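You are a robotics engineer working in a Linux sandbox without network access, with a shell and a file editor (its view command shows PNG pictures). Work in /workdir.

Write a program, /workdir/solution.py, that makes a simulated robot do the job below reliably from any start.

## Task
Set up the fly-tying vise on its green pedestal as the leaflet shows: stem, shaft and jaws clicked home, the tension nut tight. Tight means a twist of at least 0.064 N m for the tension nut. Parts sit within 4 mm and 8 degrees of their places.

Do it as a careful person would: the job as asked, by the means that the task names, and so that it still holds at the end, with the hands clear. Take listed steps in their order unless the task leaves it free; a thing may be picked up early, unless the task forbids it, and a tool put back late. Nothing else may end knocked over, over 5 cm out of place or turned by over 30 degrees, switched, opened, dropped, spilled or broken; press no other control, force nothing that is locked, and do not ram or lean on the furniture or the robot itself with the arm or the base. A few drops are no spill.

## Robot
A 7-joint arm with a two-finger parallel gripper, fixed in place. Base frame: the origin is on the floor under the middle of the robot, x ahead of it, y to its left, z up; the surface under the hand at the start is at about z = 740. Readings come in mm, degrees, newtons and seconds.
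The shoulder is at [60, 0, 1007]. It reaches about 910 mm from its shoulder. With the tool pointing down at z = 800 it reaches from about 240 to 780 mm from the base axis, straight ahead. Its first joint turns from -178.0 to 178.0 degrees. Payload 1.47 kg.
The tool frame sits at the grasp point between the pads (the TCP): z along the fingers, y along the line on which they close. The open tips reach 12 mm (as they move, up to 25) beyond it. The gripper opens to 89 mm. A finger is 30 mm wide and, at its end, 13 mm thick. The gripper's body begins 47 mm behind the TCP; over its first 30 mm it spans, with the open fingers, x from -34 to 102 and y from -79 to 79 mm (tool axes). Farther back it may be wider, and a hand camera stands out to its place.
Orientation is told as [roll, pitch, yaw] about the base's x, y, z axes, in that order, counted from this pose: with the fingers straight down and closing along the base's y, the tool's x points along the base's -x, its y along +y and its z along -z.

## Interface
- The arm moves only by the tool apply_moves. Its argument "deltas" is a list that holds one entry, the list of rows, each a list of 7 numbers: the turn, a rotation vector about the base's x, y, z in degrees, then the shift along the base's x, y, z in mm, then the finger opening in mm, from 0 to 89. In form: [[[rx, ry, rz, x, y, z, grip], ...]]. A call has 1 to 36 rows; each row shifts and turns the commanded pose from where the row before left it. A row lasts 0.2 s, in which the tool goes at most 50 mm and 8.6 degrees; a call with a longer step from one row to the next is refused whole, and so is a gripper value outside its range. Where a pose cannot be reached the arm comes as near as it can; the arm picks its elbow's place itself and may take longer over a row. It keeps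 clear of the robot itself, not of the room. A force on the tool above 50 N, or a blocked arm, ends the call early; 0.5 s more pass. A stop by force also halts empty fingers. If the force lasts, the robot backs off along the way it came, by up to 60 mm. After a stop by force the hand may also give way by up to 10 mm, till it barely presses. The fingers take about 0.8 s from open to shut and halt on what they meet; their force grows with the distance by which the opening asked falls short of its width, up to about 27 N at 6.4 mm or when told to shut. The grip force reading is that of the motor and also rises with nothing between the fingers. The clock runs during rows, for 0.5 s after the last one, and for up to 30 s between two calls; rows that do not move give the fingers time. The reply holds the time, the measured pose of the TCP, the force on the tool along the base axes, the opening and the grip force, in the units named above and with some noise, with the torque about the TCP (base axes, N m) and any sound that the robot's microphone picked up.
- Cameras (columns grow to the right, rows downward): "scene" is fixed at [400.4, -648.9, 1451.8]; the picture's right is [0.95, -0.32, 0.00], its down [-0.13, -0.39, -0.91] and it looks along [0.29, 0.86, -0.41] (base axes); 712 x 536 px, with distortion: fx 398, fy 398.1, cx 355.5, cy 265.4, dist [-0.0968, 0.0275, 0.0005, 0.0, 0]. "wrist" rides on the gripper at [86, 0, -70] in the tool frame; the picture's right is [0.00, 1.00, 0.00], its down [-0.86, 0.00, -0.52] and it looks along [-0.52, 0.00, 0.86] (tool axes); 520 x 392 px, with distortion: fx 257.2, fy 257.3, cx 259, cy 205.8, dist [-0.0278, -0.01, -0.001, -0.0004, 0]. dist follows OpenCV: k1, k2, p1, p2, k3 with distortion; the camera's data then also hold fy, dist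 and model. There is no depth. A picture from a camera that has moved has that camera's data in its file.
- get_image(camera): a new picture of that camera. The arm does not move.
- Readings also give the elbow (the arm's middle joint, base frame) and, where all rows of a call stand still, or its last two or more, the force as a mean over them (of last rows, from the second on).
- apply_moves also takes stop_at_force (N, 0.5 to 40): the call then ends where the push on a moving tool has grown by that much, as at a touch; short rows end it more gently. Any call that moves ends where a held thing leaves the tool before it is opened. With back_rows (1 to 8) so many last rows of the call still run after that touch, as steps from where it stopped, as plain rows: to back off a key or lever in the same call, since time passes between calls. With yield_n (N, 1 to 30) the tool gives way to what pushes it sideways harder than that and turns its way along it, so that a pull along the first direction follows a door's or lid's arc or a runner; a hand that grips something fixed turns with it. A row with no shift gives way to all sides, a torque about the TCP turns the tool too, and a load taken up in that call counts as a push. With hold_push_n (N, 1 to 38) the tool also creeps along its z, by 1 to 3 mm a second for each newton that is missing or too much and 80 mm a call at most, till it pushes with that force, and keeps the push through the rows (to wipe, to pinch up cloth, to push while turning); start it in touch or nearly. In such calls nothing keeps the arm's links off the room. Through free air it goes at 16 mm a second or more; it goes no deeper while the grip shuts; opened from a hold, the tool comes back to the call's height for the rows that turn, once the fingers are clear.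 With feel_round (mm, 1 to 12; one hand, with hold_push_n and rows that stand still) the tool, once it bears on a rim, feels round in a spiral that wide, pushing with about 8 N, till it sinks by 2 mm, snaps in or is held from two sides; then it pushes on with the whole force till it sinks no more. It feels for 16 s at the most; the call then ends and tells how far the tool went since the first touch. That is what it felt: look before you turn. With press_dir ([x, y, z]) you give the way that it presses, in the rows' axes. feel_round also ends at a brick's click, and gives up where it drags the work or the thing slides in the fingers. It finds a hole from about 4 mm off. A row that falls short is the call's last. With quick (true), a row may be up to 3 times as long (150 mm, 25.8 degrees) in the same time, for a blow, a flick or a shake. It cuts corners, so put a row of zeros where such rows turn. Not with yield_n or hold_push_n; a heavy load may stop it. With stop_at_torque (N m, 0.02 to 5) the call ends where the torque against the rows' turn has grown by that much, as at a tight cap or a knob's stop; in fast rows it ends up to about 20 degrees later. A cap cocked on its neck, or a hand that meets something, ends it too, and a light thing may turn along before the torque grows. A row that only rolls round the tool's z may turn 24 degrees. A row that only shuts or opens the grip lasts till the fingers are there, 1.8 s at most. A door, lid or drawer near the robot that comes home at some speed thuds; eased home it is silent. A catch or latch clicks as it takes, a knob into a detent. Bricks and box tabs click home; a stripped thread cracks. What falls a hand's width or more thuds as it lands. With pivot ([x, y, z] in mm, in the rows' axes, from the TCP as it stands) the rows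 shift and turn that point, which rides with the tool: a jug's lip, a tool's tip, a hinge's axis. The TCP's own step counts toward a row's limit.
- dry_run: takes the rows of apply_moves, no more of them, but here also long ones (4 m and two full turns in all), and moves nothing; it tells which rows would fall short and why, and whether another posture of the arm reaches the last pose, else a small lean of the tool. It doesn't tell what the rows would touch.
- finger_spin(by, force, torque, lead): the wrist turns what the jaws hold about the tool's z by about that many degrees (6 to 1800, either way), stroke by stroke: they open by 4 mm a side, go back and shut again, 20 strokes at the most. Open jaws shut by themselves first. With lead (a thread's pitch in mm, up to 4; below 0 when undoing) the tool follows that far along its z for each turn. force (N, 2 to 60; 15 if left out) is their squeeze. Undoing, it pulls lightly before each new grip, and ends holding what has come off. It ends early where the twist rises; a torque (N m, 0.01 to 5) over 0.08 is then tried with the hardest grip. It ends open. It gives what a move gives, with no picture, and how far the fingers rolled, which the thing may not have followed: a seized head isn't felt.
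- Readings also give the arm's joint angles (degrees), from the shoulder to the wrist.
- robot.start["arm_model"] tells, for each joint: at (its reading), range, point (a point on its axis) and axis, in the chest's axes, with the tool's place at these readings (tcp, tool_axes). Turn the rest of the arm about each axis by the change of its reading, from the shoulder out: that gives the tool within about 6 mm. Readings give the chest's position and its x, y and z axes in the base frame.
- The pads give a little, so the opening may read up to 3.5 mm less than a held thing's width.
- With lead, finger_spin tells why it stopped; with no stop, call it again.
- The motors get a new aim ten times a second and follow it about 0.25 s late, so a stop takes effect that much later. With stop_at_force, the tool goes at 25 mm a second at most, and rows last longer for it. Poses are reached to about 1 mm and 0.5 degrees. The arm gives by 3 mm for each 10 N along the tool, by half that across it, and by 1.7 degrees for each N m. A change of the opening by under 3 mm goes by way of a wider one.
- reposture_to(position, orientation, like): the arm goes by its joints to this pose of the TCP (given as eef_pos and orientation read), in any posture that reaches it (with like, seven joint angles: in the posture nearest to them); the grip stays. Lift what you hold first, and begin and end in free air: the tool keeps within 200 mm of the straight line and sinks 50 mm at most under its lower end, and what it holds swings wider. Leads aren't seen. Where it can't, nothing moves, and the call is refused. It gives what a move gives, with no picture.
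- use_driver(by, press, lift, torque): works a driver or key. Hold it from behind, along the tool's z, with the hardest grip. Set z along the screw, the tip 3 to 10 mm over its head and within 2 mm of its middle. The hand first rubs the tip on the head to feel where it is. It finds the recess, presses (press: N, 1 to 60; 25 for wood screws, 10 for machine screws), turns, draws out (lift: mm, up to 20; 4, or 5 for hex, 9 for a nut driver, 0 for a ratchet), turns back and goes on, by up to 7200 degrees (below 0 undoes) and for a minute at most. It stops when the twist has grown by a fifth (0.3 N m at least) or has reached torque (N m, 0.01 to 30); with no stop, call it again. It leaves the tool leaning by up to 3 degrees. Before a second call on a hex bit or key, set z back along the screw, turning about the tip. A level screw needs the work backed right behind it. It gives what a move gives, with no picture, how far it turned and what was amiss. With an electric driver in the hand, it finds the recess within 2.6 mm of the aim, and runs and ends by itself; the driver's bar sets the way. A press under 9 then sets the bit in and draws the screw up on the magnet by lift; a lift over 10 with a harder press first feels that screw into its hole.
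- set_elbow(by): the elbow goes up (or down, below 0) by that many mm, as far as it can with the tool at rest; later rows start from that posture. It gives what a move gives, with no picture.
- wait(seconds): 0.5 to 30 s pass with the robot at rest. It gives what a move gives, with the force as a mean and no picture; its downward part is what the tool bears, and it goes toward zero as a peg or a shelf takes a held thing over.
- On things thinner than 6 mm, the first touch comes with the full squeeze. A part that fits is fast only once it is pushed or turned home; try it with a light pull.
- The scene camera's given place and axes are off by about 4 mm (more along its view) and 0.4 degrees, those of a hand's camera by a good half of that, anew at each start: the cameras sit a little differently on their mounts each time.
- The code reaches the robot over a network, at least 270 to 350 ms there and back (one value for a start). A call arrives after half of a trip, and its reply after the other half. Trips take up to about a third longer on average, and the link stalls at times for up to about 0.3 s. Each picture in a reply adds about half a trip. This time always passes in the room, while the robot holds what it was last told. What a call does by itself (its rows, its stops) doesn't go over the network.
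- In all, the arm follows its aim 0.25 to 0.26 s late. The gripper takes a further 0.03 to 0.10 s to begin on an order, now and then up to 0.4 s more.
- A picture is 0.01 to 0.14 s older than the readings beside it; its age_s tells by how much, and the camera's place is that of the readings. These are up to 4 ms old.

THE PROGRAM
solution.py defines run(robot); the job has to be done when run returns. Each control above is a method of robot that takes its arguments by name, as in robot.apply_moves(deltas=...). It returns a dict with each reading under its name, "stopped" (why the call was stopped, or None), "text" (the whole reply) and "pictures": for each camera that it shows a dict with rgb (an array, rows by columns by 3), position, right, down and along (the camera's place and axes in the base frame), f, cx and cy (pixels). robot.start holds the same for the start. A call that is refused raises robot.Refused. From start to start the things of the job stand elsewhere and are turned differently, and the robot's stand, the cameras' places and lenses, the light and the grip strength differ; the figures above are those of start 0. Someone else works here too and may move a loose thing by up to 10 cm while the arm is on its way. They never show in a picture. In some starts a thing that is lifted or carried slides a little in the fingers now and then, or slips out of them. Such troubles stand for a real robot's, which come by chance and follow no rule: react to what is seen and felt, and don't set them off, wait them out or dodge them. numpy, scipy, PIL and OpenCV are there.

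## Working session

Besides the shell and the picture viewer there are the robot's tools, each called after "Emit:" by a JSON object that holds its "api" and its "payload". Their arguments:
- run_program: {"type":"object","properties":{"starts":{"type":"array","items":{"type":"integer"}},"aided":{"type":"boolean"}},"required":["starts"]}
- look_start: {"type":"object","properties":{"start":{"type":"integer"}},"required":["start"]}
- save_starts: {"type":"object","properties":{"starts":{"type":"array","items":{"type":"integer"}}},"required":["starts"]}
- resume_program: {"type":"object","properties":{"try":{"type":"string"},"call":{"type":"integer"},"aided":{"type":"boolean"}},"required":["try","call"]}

Start 0 reads:
time_s: 0.0
eef_pos: [57.8, 497.6, 998.2]
orientation: [0.0, 0.0, 0.0]
contact_force: [1.1, -0.7, 0.5]
moment: [0.0, 0.01, -0.02]
opening: 88.7
gripper_force: 0.1
joint angles: [89.7, 4.4, 0.6, 106.7, -0.1, 68.9, -89.6]
elbow: [61.5, 75.8, 1293.8]
chest position: [0.5, -0.2, 1007.7]
chest axes: [[1.0, -0.0002, 0.0], [0.0002, 1.0, 0.0], [0.0, 0.0, 1.0]]
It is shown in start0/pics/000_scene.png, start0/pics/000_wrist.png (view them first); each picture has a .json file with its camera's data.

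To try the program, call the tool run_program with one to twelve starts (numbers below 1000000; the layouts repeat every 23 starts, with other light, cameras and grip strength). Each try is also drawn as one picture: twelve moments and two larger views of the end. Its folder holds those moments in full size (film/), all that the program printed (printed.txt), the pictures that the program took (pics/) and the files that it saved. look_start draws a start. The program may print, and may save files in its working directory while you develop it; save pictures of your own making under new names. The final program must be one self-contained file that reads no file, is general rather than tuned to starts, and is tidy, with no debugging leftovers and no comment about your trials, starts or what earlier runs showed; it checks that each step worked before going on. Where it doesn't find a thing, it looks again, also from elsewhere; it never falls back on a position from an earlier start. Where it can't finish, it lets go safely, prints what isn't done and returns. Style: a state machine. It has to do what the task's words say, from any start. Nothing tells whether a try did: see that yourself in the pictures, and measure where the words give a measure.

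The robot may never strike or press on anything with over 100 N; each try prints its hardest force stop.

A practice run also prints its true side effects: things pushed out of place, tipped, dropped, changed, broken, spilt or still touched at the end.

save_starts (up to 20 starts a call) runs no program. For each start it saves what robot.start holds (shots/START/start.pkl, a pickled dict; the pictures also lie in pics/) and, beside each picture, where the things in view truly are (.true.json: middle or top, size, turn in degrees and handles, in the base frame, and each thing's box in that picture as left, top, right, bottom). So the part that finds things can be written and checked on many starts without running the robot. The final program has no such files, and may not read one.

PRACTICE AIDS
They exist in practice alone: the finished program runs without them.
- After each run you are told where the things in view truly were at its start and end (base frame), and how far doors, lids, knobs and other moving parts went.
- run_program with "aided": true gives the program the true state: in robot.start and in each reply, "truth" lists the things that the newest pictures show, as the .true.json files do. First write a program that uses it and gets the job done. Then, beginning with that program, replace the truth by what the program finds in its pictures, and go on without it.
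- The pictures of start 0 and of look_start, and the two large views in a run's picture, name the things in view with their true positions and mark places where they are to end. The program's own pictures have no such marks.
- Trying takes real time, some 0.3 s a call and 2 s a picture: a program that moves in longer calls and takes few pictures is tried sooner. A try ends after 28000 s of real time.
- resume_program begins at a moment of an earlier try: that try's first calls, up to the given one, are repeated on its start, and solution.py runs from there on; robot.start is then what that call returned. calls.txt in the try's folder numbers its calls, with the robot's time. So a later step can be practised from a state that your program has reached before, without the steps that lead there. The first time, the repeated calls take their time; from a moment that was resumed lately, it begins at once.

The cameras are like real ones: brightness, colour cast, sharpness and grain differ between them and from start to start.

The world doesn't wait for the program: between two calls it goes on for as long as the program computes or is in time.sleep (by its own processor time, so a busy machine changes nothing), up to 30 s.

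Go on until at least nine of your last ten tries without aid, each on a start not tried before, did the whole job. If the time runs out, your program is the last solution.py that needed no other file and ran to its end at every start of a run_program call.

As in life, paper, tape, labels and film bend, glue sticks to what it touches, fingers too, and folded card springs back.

```bash
cd /workdir; ls -laR . | head -50; cat start0/pics/*.json; nproc; python3 --version
```

```text
.:
total 16
drwxr-xr-x  4 agent agent 4096 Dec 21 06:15 .
drwxr-xr-x 22 root  root  4096 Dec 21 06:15 ..
drwxr-xr-x  2 agent agent 4096 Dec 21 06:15 pics
drwxr-xr-x  3 agent agent 4096 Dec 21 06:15 start0

./pics:
total 8
drwxr-xr-x 2 agent agent 4096 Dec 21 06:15 .
drwxr-xr-x 4 agent agent 4096 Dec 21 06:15 ..

./start0:
total 12
drwxr-xr-x 3 agent agent 4096 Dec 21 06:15 .
drwxr-xr-x 4 agent agent 4096 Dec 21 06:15 ..
drwxr-xr-x 2 agent agent 4096 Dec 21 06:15 pics

./start0/pics:
total 752
drwxr-xr-x 2 agent agent   4096 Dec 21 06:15 .
drwxr-xr-x 3 agent agent   4096 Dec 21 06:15 ..
-rw-r--r-- 1 agent agent    272 Jan  1  1970 000_scene.json
-rw-r--r-- 1 agent agent 471422 Jan  1  1970 000_scene.png
-rw-r--r-- 1 agent agent    273 Jan  1  1970 000_wrist.json
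-rw-r--r-- 1 agent agent 277697 Jan  1  1970 000_wrist.png
{"position": [400.4, -648.9, 1451.8], "right": [0.9469, -0.3214, 0.0], "down": [-0.1326, -0.3907, -0.9109], "along": [0.2928, 0.8626, -0.4126], "f": 398.0, "cx": 355.5, "cy": 265.4, "fy": 398.1, "dist": [-0.0968, 0.0275, 0.0005, 0.0, 0], "model": "radial", "age_s": 0.087}{"position": [-29.0, 497.3, 1067.2], "right": [0.0007, 1.0, -0.0004], "down": [0.8567, -0.0005, 0.5158], "along": [0.5158, -0.0006, -0.8567], "f": 257.2, "cx": 259.0, "cy": 205.8, "fy": 257.3, "dist": [-0.0278, -0.01, -0.001, -0.0004, 0], "model": "radial", "age_s": 0.087}2
Python 3.13.15
```

View /workdir/start0/pics/000_scene.png

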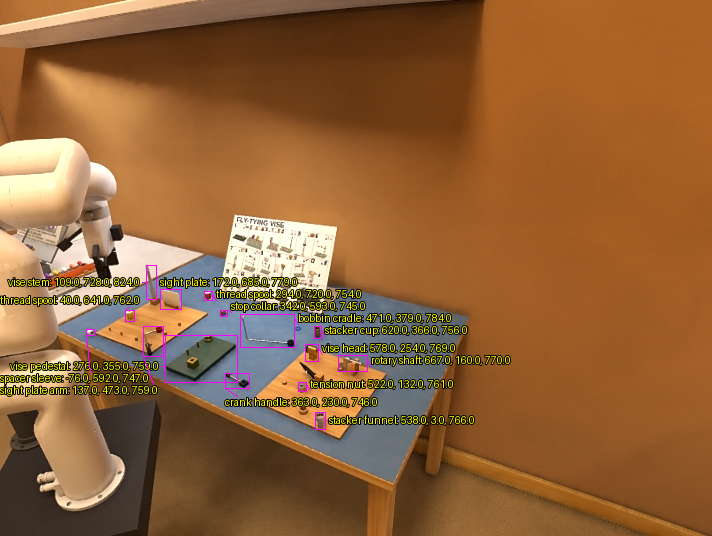

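View /workdir/start0/pics/000_wrist.png

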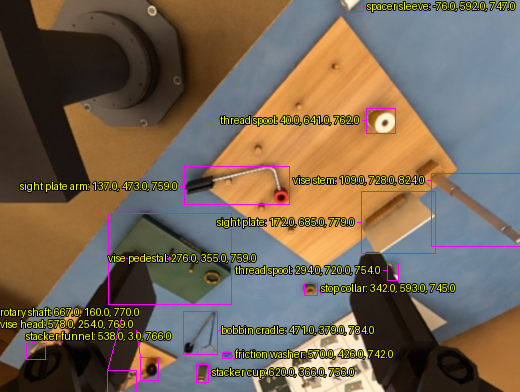

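Emit:
{"api": "save_starts", "payload": {"starts": [0,1,2,3,4,5,6,7,8,9,10,11]}}

```text
shots/0: start.pkl, pics/000_scene.true.json, pics/000_wrist.true.json
shots/1: start.pkl, pics/000_scene.true.json, pics/000_wrist.true.json
shots/2: start.pkl, pics/000_scene.true.json, pics/000_wrist.true.json
shots/3: start.pkl, pics/000_scene.true.json, pics/000_wrist.true.json
shots/4: start.pkl, pics/000_scene.true.json, pics/000_wrist.true.json
shots/5: start.pkl, pics/000_scene.true.json, pics/000_wrist.true.json
shots/6: start.pkl, pics/000_scene.true.json, pics/000_wrist.true.json
shots/7: start.pkl, pics/000_scene.true.json, pics/000_wrist.true.json
shots/8: start.pkl, pics/000_scene.true.json, pics/000_wrist.true.json
shots/9: start.pkl, pics/000_scene.true.json, pics/000_wrist.true.json
shots/10: start.pkl, pics/000_scene.true.json, pics/000_wrist.true.json
shots/11: start.pkl, pics/000_scene.true.json, pics/000_wrist.true.json
```

Emit:
{"api": "look_start", "payload": {"start": 1}}

```text
time_s: 0.0
eef_pos: [360.7, 150.8, 1052.0]
orientation: [-0.1, 0.1, 0.1]
contact_force: [-0.3, 0.3, -0.3]
moment: [-0.01, 0.01, 0.02]
opening: 89.0
gripper_force: 0.1
joint angles: [65.0, -33.0, -29.4, 128.7, -15.7, 81.1, -137.8]
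elbow: [30.9, -120.3, 1279.4]
chest position: [-0.0, 0.1, 1007.6]
chest axes: [[1.0, -0.0002, 0.0], [0.0002, 1.0, 0.0], [0.0, 0.0, 1.0]]
pictures: runs/002_start1/pics/000_scene.png, runs/002_start1/pics/000_wrist.png
```

```bash
cd /workdir; ls -R shots/0 runs; cat shots/0/pics/000_scene.true.json; echo; cat shots/0/pics/000_wrist.true.json; python3 -c "
import pickle
d=pickle.load(open('shots/0/start.pkl','rb'))
for k,v in d.items():
    if k=='pictures':
        for c,p in v.items(): print(c,{a:(b if a!='rgb' else b.shape) for a,b in p.items()})
    else: print(k,v)
"
```

```text
runs:
002_start1

runs/002_start1:
pics

runs/002_start1/pics:
000_scene.json
000_scene.png
000_wrist.json
000_wrist.png

shots/0:
pics
start.pkl

shots/0/pics:
000_scene.json
000_scene.png
000_scene.true.json
000_wrist.json
000_wrist.png
000_wrist.true.json
{"time_s": 0.0, "things": [{"name": "vise pedestal", "centre": [276.0, 355.0, 759.0], "size": [170.0, 110.0, 38.0], "yaw": -133.0, "tilt": 0, "foot_top_z": [740.0, 778.0], "box": [165, 335, 237, 382]}, {"name": "thread spool", "centre": [294.0, 720.0, 754.0], "size": [20.0, 20.0, 29.0], "yaw": 2.0, "tilt": 0, "foot_top_z": [740.0, 769.0], "box": [204, 291, 212, 300]}, {"name": "thread spool", "centre": [40.0, 641.0, 762.0], "size": [20.0, 20.0, 29.0], "yaw": -149.0, "tilt": 0, "foot_top_z": [748.0, 777.0], "box": [125, 310, 134, 321]}, {"name": "stacker cup", "centre": [620.0, 366.0, 756.0], "size": [18.0, 18.0, 32.0], "yaw": -18.0, "tilt": 0, "foot_top_z": [740.0, 772.0], "box": [314, 326, 321, 338]}, {"name": "stacker funnel", "centre": [538.0, 3.0, 766.0], "size": [20.0, 20.0, 36.0], "yaw": -96.0, "tilt": 0, "foot_top_z": [748.0, 784.0], "box": [315, 412, 325, 429]}, {"name": "stop collar", "centre": [342.0, 593.0, 745.0], "size": [20.0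, 20.0, 10.0], "yaw": 34.0, "tilt": 0, "foot_top_z": [740.0, 750.0], "box": [220, 310, 227, 316]}, {"name": "bobbin cradle", "centre": [471.0, 379.0, 784.0], "size": [154.0, 30.0, 94.0], "yaw": -29.0, "tilt": 3, "foot_top_z": [733.0, 835.0], "box": [240, 314, 294, 347]}, {"name": "spacer sleeve", "centre": [-76.0, 592.0, 747.0], "size": [15.0, 15.0, 16.0], "yaw": 43.0, "tilt": 90, "foot_top_z": [740.0, 755.0], "box": [86, 329, 94, 335]}, {"name": "sight plate arm", "centre": [137.0, 473.0, 759.0], "size": [127.0, 60.0, 23.0], "yaw": 105.0, "tilt": 1, "foot_top_z": [746.0, 772.0], "box": [143, 326, 163, 356]}, {"name": "sight plate", "centre": [172.0, 685.0, 779.0], "size": [84.0, 2.0, 62.0], "yaw": -42.0, "tilt": 0, "foot_top_z": [748.0, 810.0], "box": [160, 289, 181, 309]}, {"name": "vise head", "centre": [578.0, 254.0, 769.0], "size": [25.0, 42.0, 30.0], "yaw": -137.0, "tilt": 90, "foot_top_z": [748.0, 790.0], "box": [305, 344, 318, 361]}, {"name": "friction washer", "centre": [570.0, 426.0, 742.0], "size": [18.0, 18.0, 4.0], "yaw": 97.0, "tilt": 0, "foot_top_z": [740.0, 744.0]}, {"name": "crank handle", "centre": [363.0, 230.0, 746.0], "size": [18.0, 77.0, 13.0], "yaw": 40.0, "tilt": 1, "foot_top_z": [739.0, 753.0], "box": [225, 373, 249, 388]}, {"name": "vise stem", "centre": [109.0, 728.0, 824.0], "size": [13.0, 13.0, 152.0], "yaw": -42.0, "tilt": 0, "foot_top_z": [748.0, 900.0], "box": [146, 265, 156, 299]}, {"name": "rotary shaft", "centre": [667.0, 160.0, 770.0], "size": [15.0, 45.0, 84.0], "yaw": -137.0, "tilt": 90, "foot_top_z": [748.0, 793.0], "box": [338, 355, 367, 371]}, {"name": "tension nut", "centre": [522.0, 132.0, 761.0], "size": [20.0, 20.0, 10.0], "yaw": -47.0, "tilt": 180, "foot_top_z": [756.0, 766.0], "box": [298, 382, 306, 391]}]}
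{"time_s": 0.0, "things": [{"name": "vise pedestal", "centre": [276.0, 355.0, 759.0], "size": [170.0, 110.0, 38.0], "yaw": -133.0, "tilt": 0, "foot_top_z": [740.0, 778.0], "box": [108, 213, 231, 304]}, {"name": "thread spool", "centre": [294.0, 720.0, 754.0], "size": [20.0, 20.0, 29.0], "yaw": 2.0, "tilt": 0, "foot_top_z": [740.0, 769.0], "box": [387, 263, 398, 280]}, {"name": "thread spool", "centre": [40.0, 641.0, 762.0], "size": [20.0, 20.0, 29.0], "yaw": -149.0, "tilt": 0, "foot_top_z": [748.0, 777.0], "box": [366, 108, 395, 133]}, {"name": "stacker cup", "centre": [620.0, 366.0, 756.0], "size": [18.0, 18.0, 32.0], "yaw": -18.0, "tilt": 0, "foot_top_z": [740.0, 772.0], "box": [196, 364, 208, 382]}, {"name": "stacker funnel", "centre": [538.0, 3.0, 766.0], "size": [20.0, 20.0, 36.0], "yaw": -96.0, "tilt": 0, "foot_top_z": [748.0, 784.0], "box": [26, 343, 45, 359]}, {"name": "stop collar", "centre": [342.0, 593.0, 745.0], "size": [20.0, 20.0, 10.0], "yaw": 34.0, "tilt": 0, "foot_top_z": [740.0, 750.0], "box": [304, 283, 317, 295]}, {"name": "bobbin cradle", "centre": [471.0, 379.0, 784.0], "size": [154.0, 30.0, 94.0], "yaw": -29.0, "tilt": 3, "foot_top_z": [733.0, 835.0], "box": [183, 311, 217, 354]}, {"name": "spacer sleeve", "centre": [-76.0, 592.0, 747.0], "size": [15.0, 15.0, 16.0], "yaw": 43.0, "tilt": 90, "foot_top_z": [740.0, 755.0], "box": [339, -15, 363, 11]}, {"name": "sight plate arm", "centre": [137.0, 473.0, 759.0], "size": [127.0, 60.0, 23.0], "yaw": 105.0, "tilt": 1, "foot_top_z": [746.0, 772.0], "box": [184, 166, 289, 204]}, {"name": "sight plate", "centre": [172.0, 685.0, 779.0], "size": [84.0, 2.0, 62.0], "yaw": -42.0, "tilt": 0, "foot_top_z": [748.0, 810.0], "box": [361, 191, 435, 253]}, {"name": "vise head", "centre": [578.0, 254.0, 769.0], "size":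 [25.0, 42.0, 30.0], "yaw": -137.0, "tilt": 90, "foot_top_z": [748.0, 790.0], "box": [140, 357, 158, 380]}, {"name": "friction washer", "centre": [570.0, 426.0, 742.0], "size": [18.0, 18.0, 4.0], "yaw": 97.0, "tilt": 0, "foot_top_z": [740.0, 744.0], "box": [222, 352, 231, 358]}, {"name": "crank handle", "centre": [363.0, 230.0, 746.0], "size": [18.0, 77.0, 13.0], "yaw": 40.0, "tilt": 1, "foot_top_z": [739.0, 753.0]}, {"name": "vise stem", "centre": [109.0, 728.0, 824.0], "size": [13.0, 13.0, 152.0], "yaw": -42.0, "tilt": 0, "foot_top_z": [748.0, 900.0], "box": [431, 173, 525, 246]}, {"name": "rotary shaft", "centre": [667.0, 160.0, 770.0], "size": [15.0, 45.0, 84.0], "yaw": -137.0, "tilt": 90, "foot_top_z": [748.0, 793.0], "box": [107, 370, 136, 399]}, {"name": "tension nut", "centre": [522.0, 132.0, 761.0], "size": [20.0, 20.0, 10.0], "yaw": -47.0, "tilt": 180, "foot_top_z": [756.0, 766.0]}]}stopped None
text time_s: 0.0
eef_pos: [57.8, 497.6, 998.2]
orientation: [0.0, 0.0, 0.0]
contact_force: [1.1, -0.7, 0.5]
moment: [0.0, 0.01, -0.02]
opening: 88.7
gripper_force: 0.1
joint angles: [89.7, 4.4, 0.6, 106.7, -0.1, 68.9, -89.6]
elbow: [61.5, 75.8, 1293.8]
chest position: [0.5, -0.2, 1007.7]
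chest axes: [[1.0, -0.0002, 0.0], [0.0002, 1.0, 0.0], [0.0, 0.0, 1.0]]
time_s 0.0
eef_pos [57.8, 497.6, 998.2]
orientation [0.0, 0.0, 0.0]
contact_force [1.1, -0.7, 0.5]
moment [0.0, 0.01, -0.02]
opening 88.7
gripper_force 0.1
joint angles [89.7, 4.4, 0.6, 106.7, -0.1, 68.9, -89.6]
elbow [61.5, 75.8, 1293.8]
chest position [0.5, -0.2, 1007.7]
chest axes [[1.0, -0.0002, 0.0], [0.0002, 1.0, 0.0], [0.0, 0.0, 1.0]]
scene {'position': array([ 400.4, -648.9, 1451.8]), 'right': array([ 0.9469, -0.3214,  0.    ]), 'down': array([-0.1326, -0.3907, -0.9109]), 'along': array([ 0.2928,  0.8626, -0.4126]), 'f': 398.0, 'cx': 355.5, 'cy': 265.4, 'fy': 398.1, 'dist': array([-0.0968,  0.0275,  0.0005,  0.    ,  0.    ]), 'model': 'radial', 'age_s': 0.087, 'rgb': (536, 712, 3)}
wrist {'position': array([ -29. ,  497.3, 1067.2]), 'right': array([ 7.e-04,  1.e+00, -4.e-04]), 'down': array([ 8.567e-01, -5.000e-04,  5.158e-01]), 'along': array([ 5.158e-01, -6.000e-04, -8.567e-01]), 'f': 257.2, 'cx': 259.0, 'cy': 205.8, 'fy': 257.3, 'dist': array([-0.0278, -0.01  , -0.001 , -0.0004,  0.    ]), 'model': 'radial', 'age_s': 0.087, 'rgb': (392, 520, 3)}
```

View /workdir/runs/002_start1/pics/000_scene.png

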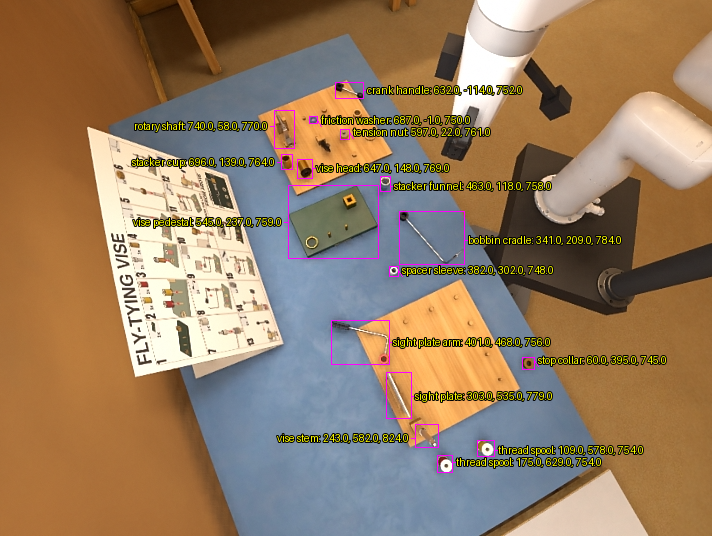

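View /workdir/runs/002_start1/pics/000_wrist.png

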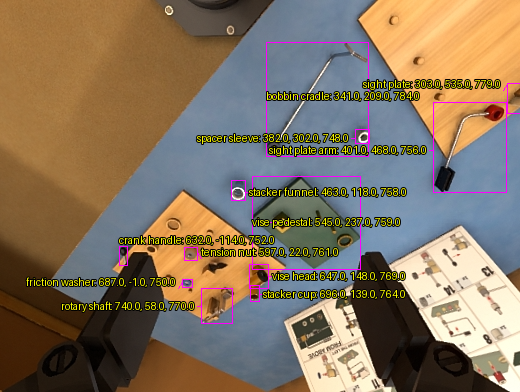

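Emit:
{"api": "save_starts", "payload": {"starts": [12,13,14,15,16,17,18,19,20,21,22]}}

```text
shots/12: start.pkl, pics/000_scene.true.json, pics/000_wrist.true.json
shots/13: start.pkl, pics/000_scene.true.json, pics/000_wrist.true.json
shots/14: start.pkl, pics/000_scene.true.json, pics/000_wrist.true.json
shots/15: start.pkl, pics/000_scene.true.json, pics/000_wrist.true.json
shots/16: start.pkl, pics/000_scene.true.json, pics/000_wrist.true.json
shots/17: start.pkl, pics/000_scene.true.json, pics/000_wrist.true.json
shots/18: start.pkl, pics/000_scene.true.json, pics/000_wrist.true.json
shots/19: start.pkl, pics/000_scene.true.json, pics/000_wrist.true.json
shots/20: start.pkl, pics/000_scene.true.json, pics/000_wrist.true.json
shots/21: start.pkl, pics/000_scene.true.json, pics/000_wrist.true.json
shots/22: start.pkl, pics/000_scene.true.json, pics/000_wrist.true.json
```

```bash
cd /workdir; mkdir -p dev; cat > dev/mont.py <<'E'
import pickle,cv2,numpy as np
for part in range(2):
  for cam in ['scene','wrist']:
    ims=[]
    for s in range(12*part,12*part+12):
        try: d=pickle.load(open(f'shots/{s}/start.pkl','rb'))
        except: 
            ims.append(np.zeros_like(ims[0]));continue
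        im=cv2.resize(d['pictures'][cam]['rgb'][:,:,::-1].copy(),(500,376),interpolation=cv2.INTER_AREA)
        cv2.putText(im,str(s),(5,25),0,1,(0,255,255),2)
        ims.append(im)
    cv2.imwrite(f'dev/m_{cam}{part}.png',np.vstack([np.hstack(ims[i*4:i*4+4]) for i in range(3)]))
E
python3 dev/mont.py
```

```text
(no output)
```

View /workdir/dev/m_scene0.png

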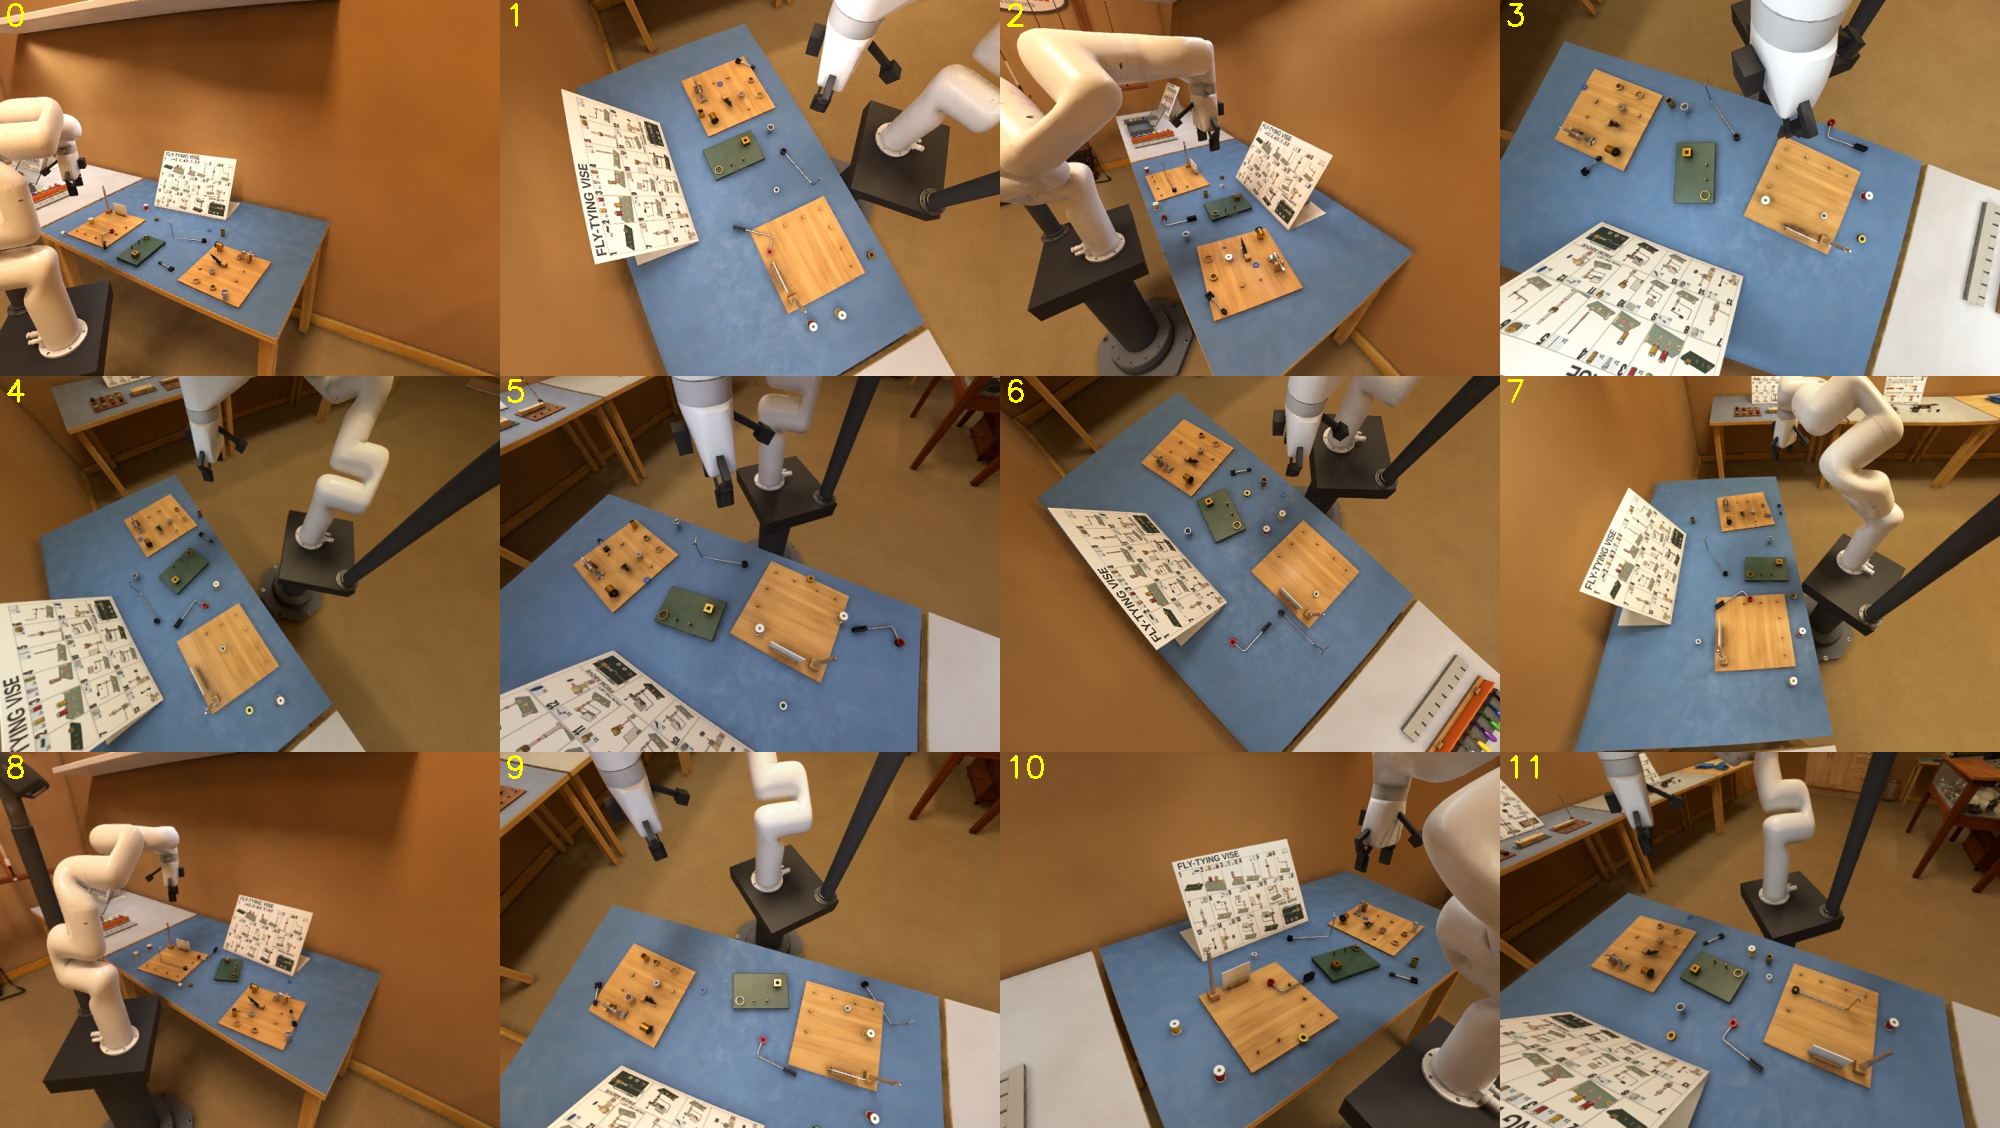

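```bash
cd /workdir; cat > dev/tab.py <<'E'
import json,pickle,collections
T=collections.defaultdict(list)
for s in range(23):
    seen={}
    for c in ['scene','wrist']:
        for t in json.load(open(f'shots/{s}/pics/000_{c}.true.json'))['things']:
            seen[(t['name'],tuple(t['centre']))]=t
    for t in seen.values(): T[t['name']].append((s,t))
    d=pickle.load(open(f'shots/{s}/start.pkl','rb'))
    print(s,d['eef_pos'],d['orientation'],d['chest position'],d['pictures']['scene']['position'],d['pictures']['scene']['rgb'].shape,d['pictures']['wrist']['rgb'].shape,d['pictures']['wrist']['f'],d['joint angles'])
for n,l in T.items():
    print(n,len(l))
    for s,t in l: print('  ',s,*[int(x) for x in t['centre']],'|',*[int(x) for x in t['size']],'|',int(t['yaw']),t['tilt'],[k for k in t if k not in('name','centre','size','yaw','tilt','foot_top_z','box')] or '',end=';')
    print()
E
python3 dev/tab.py
```

```text
0 [57.8, 497.6, 998.2] [0.0, 0.0, 0.0] [0.5, -0.2, 1007.7] [ 400.4 -648.9 1451.8] (536, 712, 3) (392, 520, 3) 257.2 [89.7, 4.4, 0.6, 106.7, -0.1, 68.9, -89.6]
1 [360.7, 150.8, 1052.0] [-0.1, 0.1, 0.1] [-0.0, 0.1, 1007.6] [ 400.1  499.7 1451.1] (536, 712, 3) (392, 520, 3) 257.2 [65.0, -33.0, -29.4, 128.7, -15.7, 81.1, -137.8]
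2 [458.8, -36.6, 1039.5] [-0.1, -0.1, -0.1] [0.5, 1.4, 1006.5] [ 220.5 -649.2 1294.5] (536, 712, 3) (392, 520, 3) 257.2 [79.4, -46.2, -60.2, 118.1, -38.9, 89.4, -150.5]
3 [291.7, 371.8, 998.9] [0.0, 0.0, 0.1] [0.3, 0.0, 1007.5] [ 399.9  499.9 1291. ] (536, 712, 3) (392, 520, 3) 257.2 [57.6, -7.3, 0.4, 119.4, 0.1, 67.8, -122.0]
4 [438.2, 17.2, 1043.2] [-0.1, 0.1, 0.0] [-0.3, -0.6, 1006.7] [ 220.1  499.5 1451.1] (536, 712, 3) (392, 520, 3) 257.2 [80.3, -45.4, -55.1, 121.5, -35.7, 88.9, -144.1]
5 [335.6, 322.2, 1036.4] [0.0, 0.0, 0.0] [-0.4, -0.7, 1006.9] [ 399.8  649.4 1291.2] (536, 712, 3) (392, 520, 3) 257.2 [49.3, -10.7, 0.2, 116.9, 0.0, 73.8, -130.5]
6 [300.6, 272.9, 980.9] [0.1, 0.1, 0.0] [-1.3, 0.2, 1007.1] [ 400.   649.7 1451.1] (536, 712, 3) (392, 520, 3) 257.2 [47.9, -21.0, 0.7, 135.5, 0.3, 65.5, -131.6]
7 [525.4, -92.1, 1000.0] [0.0, 0.1, -0.1] [-1.0, 0.2, 1006.4] [  50.5  649.5 1451.2] (536, 712, 3) (392, 520, 3) 257.2 [-113.3, -45.6, 78.1, 108.2, 44.5, 85.5, 135.5]
8 [246.1, 467.1, 1087.2] [0.0, 0.0, 0.0] [0.5, 0.1, 1006.9] [ 400.1 -648.9 1454.6] (536, 712, 3) (392, 520, 3) 257.2 [67.1, 5.1, 1.3, 91.3, -0.1, 83.7, -111.7]
9 [400.4, 11.4, 1079.9] [0.0, 0.0, 0.0] [-0.3, -0.1, 1007.8] [ 399.8  499.5 1451.2] (536, 712, 3) (392, 520, 3) 257.2 [77.0, -50.4, -46.7, 121.2, -34.4, 97.0, -141.8]
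10 [445.5, -125.5, 1042.5] [0.0, 0.0, 0.0] [0.5, 0.5, 1006.0] [  50.9  499.4 1291.5] (536, 712, 3) (392, 520, 3) 257.2 [-101.6, -43.1, 61.0, 116.8, 36.7, 88.1, 129.7]
11 [461.1, 43.6, 1056.0] [-0.1, 0.0, -0.1] [0.8, -0.4, 1007.3] [ 399.7  649.2 1294.2] (536, 712, 3) (392, 520, 3) 257.2 [89.0, -41.9, -59.5, 115.2, -35.1, 89.4, -142.1]
12 [408.4, 344.3, 1029.1] [0.0, 0.0, 0.0] [0.4, -0.3, 1007.4] [ 400.5 -499.  1454.6] (536, 712, 3) (392, 520, 3) 257.2 [44.5, 2.1, 0.2, 104.3, 0.0, 73.6, -135.3]
13 [403.5, 351.2, 1055.0] [0.1, -0.1, -0.1] [-0.6, -1.2, 1006.8] [ 399.9  649.3 1291.3] (536, 712, 3) (392, 520, 3) 257.2 [44.3, 2.1, 1.5, 100.0, -0.1, 77.9, -134.2]
14 [225.3, 329.3, 996.1] [0.0, 0.0, -0.1] [0.4, 0.4, 1007.2] [ 220.2  499.8 1291. ] (536, 712, 3) (392, 520, 3) 257.2 [62.8, -20.7, 0.5, 132.9, 0.1, 67.8, -116.7]
15 [371.7, 129.8, 1089.6] [0.1, 0.0, 0.0] [1.1, 1.1, 1007.0] [  50.5  649.6 1451.3] (536, 712, 3) (392, 520, 3) 257.2 [69.0, -34.2, -33.0, 121.7, -17.9, 88.1, -138.6]
16 [318.4, 338.2, 1025.6] [0.0, 0.0, -0.1] [0.0, 0.3, 1006.4] [  50.8 -649.2 1451.8] (536, 712, 3) (392, 520, 3) 257.2 [52.3, -10.0, 0.2, 118.1, 0.0, 71.9, -127.4]
17 [420.2, 129.0, 1012.9] [0.0, 0.0, -0.1] [0.3, 0.2, 1007.7] [ 219.8 -498.8 1291.9] (536, 712, 3) (392, 520, 3) 257.2 [70.6, -26.5, -43.0, 127.3, -18.5, 73.5, -143.8]
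18 [126.9, 499.0, 1083.9] [0.0, 0.0, 0.0] [-0.5, 1.0, 1006.7] [ 400.4 -498.9 1291.8] (536, 712, 3) (392, 520, 3) 257.2 [80.3, 5.1, 2.1, 91.7, -0.2, 83.2, -97.6]
19 [415.8, 166.3, 1019.0] [0.0, 0.0, 0.0] [-0.0, 0.7, 1008.1] [ 219.9  499.7 1451.1] (536, 712, 3) (392, 520, 3) 257.2 [72.5, -22.5, -40.8, 124.7, -15.1, 73.3, -141.6]
20 [410.8, -340.5, 1044.2] [0.0, -0.1, 0.0] [-0.2, 0.1, 1005.9] [  50.8  649.  1291.6] (536, 712, 3) (392, 520, 3) 257.2 [-44.3, 1.9, 0.1, 102.0, 0.0, 76.1, 135.8]
21 [438.5, -148.4, 993.2] [0.0, -0.1, 0.1] [0.7, -0.2, 1007.0] [ 220.3  499.4 1451.2] (536, 712, 3) (392, 520, 3) 257.2 [-107.8, -48.8, 65.4, 122.9, 43.4, 84.5, 122.2]
22 [49.4, 389.1, 1005.6] [0.0, 0.0, 0.0] [-0.3, 0.5, 1006.4] [ 399.7  499.6 1294.1] (536, 712, 3) (392, 520, 3) 257.2 [91.5, -16.6, 0.2, 127.4, 0.0, 69.2, -88.4]
vise pedestal 23
   0 276 355 759 | 170 110 38 | -133 0 ;   1 545 237 759 | 170 110 38 | -135 0 ;   2 512 -35 759 | 170 110 38 | -6 0 ;   3 484 348 759 | 170 110 38 | -115 0 ;   4 533 262 759 | 170 110 38 | 63 0 ;   5 485 440 759 | 170 110 38 | 142 0 ;   6 502 327 759 | 170 110 38 | -64 0 ;   7 305 267 759 | 170 110 38 | -139 0 ;   8 468 351 759 | 170 110 38 | 75 0 ;   9 296 375 759 | 170 110 38 | 153 0 ;   10 430 -84 759 | 170 110 38 | 79 0 ;   11 385 294 759 | 170 110 38 | -48 0 ;   12 423 247 759 | 170 110 38 | 103 0 ;   13 473 247 759 | 170 110 38 | -60 0 ;   14 461 275 759 | 170 110 38 | 35 0 ;   15 457 344 759 | 170 110 38 | -48 0 ;   16 467 185 759 | 170 110 38 | -56 0 ;   17 382 451 759 | 170 110 38 | -105 0 ;   18 436 422 759 | 170 110 38 | -138 0 ;   19 299 333 759 | 170 110 38 | 134 0 ;   20 520 -8 759 | 170 110 38 | 0 0 ;   21 555 -14 759 | 170 110 38 | 161 0 ;   22 373 350 759 | 170 110 38 | -131 0 ;
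thread spool 46
   0 294 720 754 | 20 20 29 | 2 0 ;   0 40 641 762 | 20 20 29 | -149 0 ;   1 175 629 754 | 20 20 29 | -150 0 ;   1 109 578 754 | 20 20 29 | -67 0 ;   2 289 455 754 | 20 20 29 | -110 0 ;   2 263 116 754 | 20 20 29 | 118 0 ;   3 85 608 754 | 20 20 29 | 56 0 ;   3 345 498 762 | 20 20 29 | 65 0 ;   4 101 613 754 | 20 20 29 | -55 0 ;   4 388 296 754 | 20 20 29 | -91 0 ;   5 329 550 762 | 20 20 29 | -160 0 ;   5 113 601 762 | 20 20 29 | 84 0 ;   6 349 383 754 | 20 20 29 | -37 0 ;   6 296 329 754 | 20 20 29 | -89 0 ;   7 58 387 754 | 20 20 29 | -151 0 ;   7 -6 526 754 | 20 20 29 | 159 0 ;   8 59 612 754 | 20 20 29 | -28 0 ;   8 3 545 754 | 20 20 29 | -91 0 ;   9 202 803 754 | 20 20 29 | -12 0 ;   9 84 634 762 | 20 20 29 | -56 0 ;   10 331 391 754 | 20 20 29 | -94 0 ;   10 483 422 754 | 20 20 29 | 91 0 ;   11 5 597 754 | 20 20 29 | -147 0 ;   11 252 251 754 | 20 20 29 | -29 0 ;   12 475 484 754 | 20 20 29 | 125 0 ;   12 143 620 754 | 20 20 29 | 36 0 ;   13 538 530 754 | 20 20 29 | -3 0 ;   13 488 617 754 | 20 20 29 | 65 0 ;   14 96 614 754 | 20 20 29 | -120 0 ;   14 382 379 754 | 20 20 29 | 15 0 ;   15 550 461 754 | 20 20 29 | 73 0 ;   15 154 434 754 | 20 20 29 | -101 0 ;   16 542 379 754 | 20 20 29 | 68 0 ;   16 220 565 762 | 20 20 29 | 142 0 ;   17 276 354 754 | 20 20 29 | -146 0 ;   17 248 771 754 | 20 20 29 | -46 0 ;   18 247 277 754 | 20 20 29 | 96 0 ;   18 372 519 754 | 20 20 29 | 91 0 ;   19 498 443 754 | 20 20 29 | -43 0 ;   19 59 568 762 | 20 20 29 | -154 0 ;   20 489 131 750 | 20 20 29 | 170 90 ;   20 275 94 754 | 20 20 29 | 90 0 ;   21 631 133 754 | 20 20 29 | 176 0 ;   21 505 324 762 | 20 20 29 | -177 0 ;   22 130 450 754 | 20 20 29 | 13 0 ;   22 191 360 754 | 20 20 29 | 142 0 ;
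stacker cup 23
   0 620 366 756 | 18 18 32 | -18 0 ;   1 696 139 764 | 18 18 32 | 168 0 ;   2 468 82 756 | 18 18 32 | 149 0 ;   3 469 131 756 | 18 18 32 | -133 0 ;   4 556 -10 756 | 18 18 32 | 65 0 ;   5 608 67 764 | 18 18 32 | -69 0 ;   6 355 203 756 | 18 18 32 | -13 0 ;   7 736 287 756 | 18 18 32 | 131 0 ;   8 459 53 764 | 18 18 32 | 18 0 ;   9 580 109 764 | 18 18 32 | 73 0 ;   10 307 -249 756 | 18 18 32 | 133 0 ;   11 215 301 756 | 18 18 32 | -94 0 ;   12 684 -20 764 | 18 18 32 | 112 0 ;   13 654 219 756 | 18 18 32 | -79 0 ;   14 515 168 756 | 18 18 32 | 80 0 ;   15 482 179 756 | 18 18 32 | 110 0 ;   16 777 251 756 | 18 18 32 | -169 0 ;   17 309 308 756 | 18 18 32 | -60 0 ;   18 341 235 756 | 18 18 32 | -121 0 ;   19 507 163 764 | 18 18 32 | 40 0 ;   20 409 -118 756 | 18 18 32 | -135 0 ;   21 417 34 756 | 18 18 32 | 169 0 ;   22 721 271 764 | 18 18 32 | 145 0 ;
stacker funnel 23
   0 538 3 766 | 20 20 36 | -96 0 ;   1 463 118 758 | 20 20 36 | 6 0 ;   2 312 -118 758 | 20 20 36 | 23 0 ;   3 435 170 758 | 20 20 36 | -108 0 ;   4 703 333 758 | 20 20 36 | -62 0 ;   5 459 123 758 | 20 20 36 | -77 0 ;   6 602 393 758 | 20 20 36 | 153 0 ;   7 382 149 758 | 20 20 36 | 180 0 ;   8 620 -89 766 | 20 20 36 | 175 0 ;   9 659 219 766 | 20 20 36 | 55 0 ;   10 405 -412 766 | 20 20 36 | -83 0 ;   11 490 370 758 | 20 20 36 | 173 0 ;   12 573 314 758 | 20 20 36 | 51 0 ;   13 561 140 758 | 20 20 36 | -112 0 ;   14 572 -56 758 | 20 20 36 | -77 0 ;   15 351 197 758 | 20 20 36 | 70 0 ;   16 576 98 758 | 20 20 36 | -129 0 ;   17 291 238 758 | 20 20 36 | 82 0 ;   18 395 176 758 | 20 20 36 | 20 0 ;   19 321 179 758 | 20 20 36 | 95 0 ;   20 470 -178 758 | 20 20 36 | -119 0 ;   21 356 32 758 | 20 20 36 | 74 0 ;   22 543 302 749 | 20 20 36 | -160 81 ;
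stop collar 23
   0 342 593 745 | 20 20 10 | 34 0 ;   1 60 395 745 | 20 20 10 | -35 0 ;   2 598 186 745 | 20 20 10 | -120 0 ;   3 150 707 745 | 20 20 10 | 122 0 ;   4 186 661 745 | 20 20 10 | 141 0 ;   5 133 467 753 | 20 20 10 | -106 0 ;   6 413 244 745 | 20 20 10 | 23 0 ;   7 155 293 745 | 20 20 10 | -93 0 ;   8 290 268 745 | 20 20 10 | -35 0 ;   9 346 761 745 | 20 20 10 | -27 0 ;   10 302 199 753 | 20 20 10 | 22 0 ;   11 528 424 745 | 20 20 10 | 135 0 ;   12 511 419 745 | 20 20 10 | -161 0 ;   13 320 296 753 | 20 20 10 | -58 0 ;   14 312 314 745 | 20 20 10 | -8 0 ;   15 371 446 745 | 20 20 10 | -31 0 ;   16 302 480 753 | 20 20 10 | -8 0 ;   17 224 462 750 | 20 20 10 | 89 34 ;   18 300 333 745 | 20 20 10 | -42 0 ;   19 337 657 745 | 20 20 10 | -149 0 ;   20 335 97 745 | 20 20 10 | -68 0 ;   21 608 424 745 | 20 20 10 | -66 0 ;   22 75 608 745 | 20 20 10 | -137 0 ;
bobbin cradle 23
   0 471 379 784 | 154 30 94 | -29 3 ;   1 341 209 784 | 154 30 94 | -32 3 ;   2 360 259 792 | 154 30 94 | -90 3 ;   3 349 236 784 | 154 30 94 | 98 3 ;   4 618 428 784 | 154 30 94 | 143 3 ;   5 354 310 784 | 154 30 94 | 147 3 ;   6 255 697 784 | 154 30 94 | -44 3 ;   7 480 374 784 | 154 30 94 | 167 3 ;   8 205 420 792 | 154 30 94 | -33 3 ;   9 -4 582 789 | 154 30 94 | -92 0 ;   10 588 -91 784 | 154 30 94 | 66 3 ;   11 139 470 792 | 154 30 94 | -45 3 ;   12 236 431 792 | 154 30 94 | -48 3 ;   13 132 535 784 | 154 30 94 | -87 3 ;   14 540 485 784 | 154 30 94 | -56 3 ;   15 378 260 784 | 154 30 94 | 152 3 ;   16 621 329 784 | 154 30 94 | -156 3 ;   17 492 350 784 | 154 30 94 | -145 3 ;   18 263 761 784 | 154 30 94 | 158 3 ;   19 118 720 784 | 154 30 94 | -135 3 ;   20 339 -64 784 | 154 30 94 | 95 3 ;   21 344 466 784 | 154 30 94 | -116 3 ;   22 280 512 792 | 154 30 94 | -47 3 ;
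spacer sleeve 23
   0 -76 592 747 | 15 15 16 | 43 90 ;   1 382 302 748 | 15 15 16 | 158 0 ;   2 560 111 748 | 15 15 16 | 55 0 ;   3 221 602 756 | 15 15 16 | -40 0 ;   4 308 506 756 | 15 15 16 | -55 0 ;   5 342 726 748 | 15 15 16 | -163 0 ;   6 198 593 756 | 15 15 16 | -131 0 ;   7 292 635 748 | 15 15 16 | -69 0 ;   8 248 268 747 | 15 15 16 | -133 90 ;   9 95 546 756 | 15 15 16 | 160 0 ;   10 606 122 748 | 15 15 16 | 173 0 ;   11 238 355 748 | 15 15 16 | 24 0 ;   12 481 532 748 | 15 15 16 | -165 0 ;   13 207 284 747 | 15 15 16 | 136 90 ;   14 38 584 748 | 15 15 16 | 139 0 ;   15 230 351 748 | 15 15 16 | -134 0 ;   16 277 258 748 | 15 15 16 | 148 0 ;   17 222 399 748 | 15 15 16 | 68 0 ;   18 380 292 748 | 15 15 16 | -121 0 ;   19 201 271 748 | 15 15 16 | 54 0 ;   20 624 187 748 | 15 15 16 | 64 0 ;   21 326 177 748 | 15 15 16 | -97 0 ;   22 492 424 748 | 15 15 16 | 50 0 ;
sight plate arm 23
   0 137 473 759 | 127 60 23 | 105 1 ;   1 401 468 756 | 127 60 23 | -174 7 ;   2 322 5 751 | 127 60 23 | 168 3 ;   3 46 431 751 | 127 60 23 | -44 3 ;   4 446 424 751 | 127 60 23 | -108 3 ;   5 43 681 751 | 127 60 23 | 163 3 ;   6 400 709 751 | 127 60 23 | 47 3 ;   7 296 459 759 | 127 60 23 | -102 3 ;   8 369 507 756 | 127 60 23 | -117 14 ;   9 342 557 751 | 127 60 23 | -53 3 ;   10 463 99 756 | 127 60 23 | 94 6 ;   11 363 503 751 | 127 60 23 | -56 3 ;   12 278 512 759 | 127 60 23 | 132 3 ;   13 607 388 751 | 127 60 23 | -54 3 ;   14 201 545 759 | 127 60 23 | -65 3 ;   15 176 750 751 | 127 60 23 | 163 3 ;   16 502 458 751 | 127 60 23 | -118 3 ;   17 101 634 759 | 127 60 23 | 148 3 ;   18 255 526 759 | 127 60 23 | -52 3 ;   19 119 492 759 | 127 60 23 | 134 3 ;   20 413 347 759 | 127 60 23 | -86 3 ;   21 479 205 759 | 127 60 23 | 177 3 ;   22 335 579 759 | 127 60 23 | 137 3 ;
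sight plate 23
   0 172 685 779 | 84 2 62 | -42 0 ;   1 303 535 779 | 84 2 62 | -46 0 ;   2 500 304 779 | 84 2 62 | -90 0 ;   3 307 609 779 | 84 2 62 | -50 0 ;   4 354 608 779 | 84 2 62 | -45 0 ;   5 293 625 779 | 84 2 62 | -49 0 ;   6 283 608 779 | 84 2 62 | -45 0 ;   7 248 573 779 | 84 2 62 | -45 0 ;   8 245 562 779 | 84 2 62 | -33 0 ;   9 212 679 779 | 84 2 62 | -45 0 ;   10 530 230 779 | 84 2 62 | -90 0 ;   11 206 601 779 | 84 2 62 | -45 0 ;   12 310 559 779 | 84 2 62 | -48 0 ;   13 340 507 779 | 84 2 62 | -44 0 ;   14 310 591 779 | 84 2 62 | -43 0 ;   15 318 643 779 | 84 2 62 | -45 0 ;   16 312 546 779 | 84 2 62 | -48 0 ;   17 205 674 779 | 84 2 62 | -40 0 ;   18 241 641 779 | 84 2 62 | -47 0 ;   19 212 608 779 | 84 2 62 | -45 0 ;   20 479 299 779 | 84 2 62 | -88 0 ;   21 580 280 779 | 84 2 62 | -90 0 ;   22 351 641 779 | 84 2 62 | -47 0 ;
vise head 23
   0 578 254 769 | 25 42 30 | -137 90 ;   1 647 148 769 | 25 42 30 | -134 90 ;   2 524 -246 769 | 25 42 30 | 168 90 ;   3 666 199 769 | 25 42 30 | -139 90 ;   4 712 187 769 | 25 42 30 | -129 90 ;   5 683 312 769 | 25 42 30 | -150 90 ;   6 616 201 769 | 25 42 30 | -125 90 ;   7 591 187 769 | 25 42 30 | -128 90 ;   8 554 171 769 | 25 42 30 | -127 90 ;   9 639 326 769 | 25 42 30 | -141 90 ;   10 580 -244 769 | 25 42 30 | -172 90 ;   11 565 233 769 | 25 42 30 | -131 90 ;   12 682 227 769 | 25 42 30 | -131 90 ;   13 753 162 769 | 25 42 30 | -144 90 ;   14 777 214 769 | 25 42 30 | -147 90 ;   15 726 232 769 | 25 42 30 | -152 90 ;   16 752 149 769 | 25 42 30 | -140 90 ;   17 586 289 769 | 25 42 30 | -137 90 ;   18 672 251 769 | 25 42 30 | -152 90 ;   19 532 332 769 | 25 42 30 | -137 90 ;   20 534 -274 769 | 25 42 30 | 177 90 ;   21 618 -181 769 | 25 42 30 | 173 90 ;   22 680 255 769 | 25 42 30 | -132 90 ;
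friction washer 21
   0 570 426 742 | 18 18 4 | 97 0 ;   1 687 -1 750 | 18 18 4 | 45 0 ;   2 452 -328 750 | 18 18 4 | -66 0 ;   3 696 -51 750 | 18 18 4 | 148 0 ;   4 772 166 750 | 18 18 4 | -8 0 ;   5 590 297 750 | 18 18 4 | 158 0 ;   6 286 242 742 | 18 18 4 | -140 0 ;   7 484 22 754 | 18 18 4 | -150 25 ;   9 455 288 742 | 18 18 4 | -120 0 ;   10 558 -343 750 | 18 18 4 | -32 0 ;   11 409 10 742 | 18 18 4 | -38 0 ;   12 370 110 742 | 18 18 4 | 111 0 ;   13 457 101 742 | 18 18 4 | -71 0 ;   14 818 -26 742 | 18 18 4 | 44 0 ;   15 570 519 742 | 18 18 4 | -75 0 ;   17 647 326 742 | 18 18 4 | -170 0 ;   18 263 392 742 | 18 18 4 | -157 0 ;   19 625 290 750 | 18 18 4 | -76 0 ;   20 283 -414 742 | 18 18 4 | 116 0 ;   21 469 -460 742 | 18 18 4 | 175 0 ;   22 574 -9 742 | 18 18 4 | 123 0 ;
crank handle 23
   0 363 230 746 | 18 77 13 | 40 1 ;   1 632 -114 752 | 18 77 13 | 85 4 ;   2 298 -375 754 | 18 77 13 | -168 1 ;   3 750 197 750 | 18 77 13 | 103 8 ;   4 492 100 746 | 18 77 13 | 65 1 ;   5 722 106 751 | 18 77 13 | -153 4 ;   6 436 153 746 | 18 77 13 | 103 1 ;   7 478 -57 746 | 18 77 13 | 44 1 ;   8 667 4 754 | 18 77 13 | -6 1 ;   9 763 149 750 | 18 77 13 | -17 8 ;   10 294 -174 746 | 18 77 13 | -58 1 ;   11 353 154 746 | 18 77 13 | -77 1 ;   12 760 43 754 | 18 77 13 | -176 1 ;   13 622 -53 750 | 18 77 13 | -80 8 ;   14 606 108 753 | 18 77 13 | 82 27 ;   15 746 -28 746 | 18 77 13 | -34 1 ;   16 694 -110 750 | 18 77 13 | 75 7 ;   17 380 117 746 | 18 77 13 | 52 1 ;   18 600 297 746 | 18 77 13 | 166 1 ;   19 416 39 746 | 18 77 13 | -112 1 ;   20 376 -180 746 | 18 77 13 | 86 1 ;   21 407 -357 752 | 18 77 13 | -6 6 ;   22 521 263 746 | 18 77 13 | -12 1 ;
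vise stem 23
   0 109 728 824 | 13 13 152 | -42 0 ;   1 243 582 824 | 13 13 152 | -46 0 ;   2 490 379 824 | 13 13 152 | -90 0 ;   3 251 660 824 | 13 13 152 | -50 0 ;   4 294 654 824 | 13 13 152 | -45 0 ;   5 236 676 824 | 13 13 152 | -49 0 ;   6 223 654 824 | 13 13 152 | -45 0 ;   7 188 619 824 | 13 13 152 | -45 0 ;   8 176 595 824 | 13 13 152 | -33 0 ;   9 152 725 824 | 13 13 152 | -45 0 ;   10 520 305 824 | 13 13 152 | -90 0 ;   11 145 647 824 | 13 13 152 | -45 0 ;   12 252 608 824 | 13 13 152 | -48 0 ;   13 279 552 824 | 13 13 152 | -44 0 ;   14 249 635 824 | 13 13 152 | -43 0 ;   15 258 689 824 | 13 13 152 | -45 0 ;   16 254 595 824 | 13 13 152 | -48 0 ;   17 141 714 824 | 13 13 152 | -40 0 ;   18 182 689 824 | 13 13 152 | -47 0 ;   19 152 654 824 | 13 13 152 | -45 0 ;   20 466 373 824 | 13 13 152 | -88 0 ;   21 570 355 824 | 13 13 152 | -90 0 ;   22 292 689 824 | 13 13 152 | -47 0 ;
rotary shaft 23
   0 667 160 770 | 15 45 84 | -137 90 ;   1 740 58 770 | 15 45 84 | -134 90 ;   2 498 -372 770 | 15 45 84 | 168 90 ;   3 751 102 770 | 15 45 84 | -139 90 ;   4 813 106 770 | 15 45 84 | -129 90 ;   5 748 201 770 | 15 45 84 | -150 90 ;   6 722 126 770 | 15 45 84 | -125 90 ;   7 694 108 770 | 15 45 84 | -128 90 ;   8 657 93 770 | 15 45 84 | -127 90 ;   9 719 225 770 | 15 45 84 | -141 90 ;   10 598 -372 770 | 15 45 84 | -172 90 ;   11 663 149 770 | 15 45 84 | -131 90 ;   12 779 142 770 | 15 45 84 | -131 90 ;   13 829 57 770 | 15 45 84 | -144 90 ;   14 849 106 770 | 15 45 84 | -147 90 ;   15 787 118 770 | 15 45 84 | -152 90 ;   16 836 50 770 | 15 45 84 | -140 90 ;   17 673 194 770 | 15 45 84 | -137 90 ;   18 733 137 770 | 15 45 84 | -152 90 ;   19 620 238 770 | 15 45 84 | -137 90 ;   20 527 -403 770 | 15 45 84 | 177 90 ;   21 603 -309 770 | 15 45 84 | 173 90 ;   22 776 168 770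 | 15 45 84 | -132 90 ;
tension nut 23
   0 522 132 761 | 20 20 10 | -47 180 ;   1 597 22 761 | 20 20 10 | -44 180 ;   2 391 -270 761 | 20 20 10 | -102 180 ;   3 606 79 761 | 20 20 10 | -49 180 ;   4 674 57 761 | 20 20 10 | -39 180 ;   5 601 205 761 | 20 20 10 | -60 180 ;   6 585 70 761 | 20 20 10 | -35 180 ;   7 556 57 761 | 20 20 10 | -38 180 ;   8 519 41 761 | 20 20 10 | -37 180 ;   9 573 208 761 | 20 20 10 | -51 180 ;   10 463 -312 761 | 20 20 10 | -82 180 ;   11 522 106 761 | 20 20 10 | -41 180 ;   12 638 99 761 | 20 20 10 | -41 180 ;   13 681 48 761 | 20 20 10 | -54 180 ;   14 701 103 761 | 20 20 10 | -57 180 ;   15 640 128 761 | 20 20 10 | -62 180 ;   16 690 29 761 | 20 20 10 | -50 180 ;   17 528 167 761 | 20 20 10 | -47 180 ;   18 586 147 761 | 20 20 10 | -62 180 ;   19 475 210 761 | 20 20 10 | -47 180 ;   20 406 -319 761 | 20 20 10 | -93 180 ;   21 488 -216 761 | 20 20 10 | -97 180 ;   22 634 128 761 | 20 20 10 | -42 180 ;
vise jaw 2
   8 541 89 768 | 19 38 62 | -127 94 ;   16 721 71 768 | 19 38 62 | -140 94 ;
```

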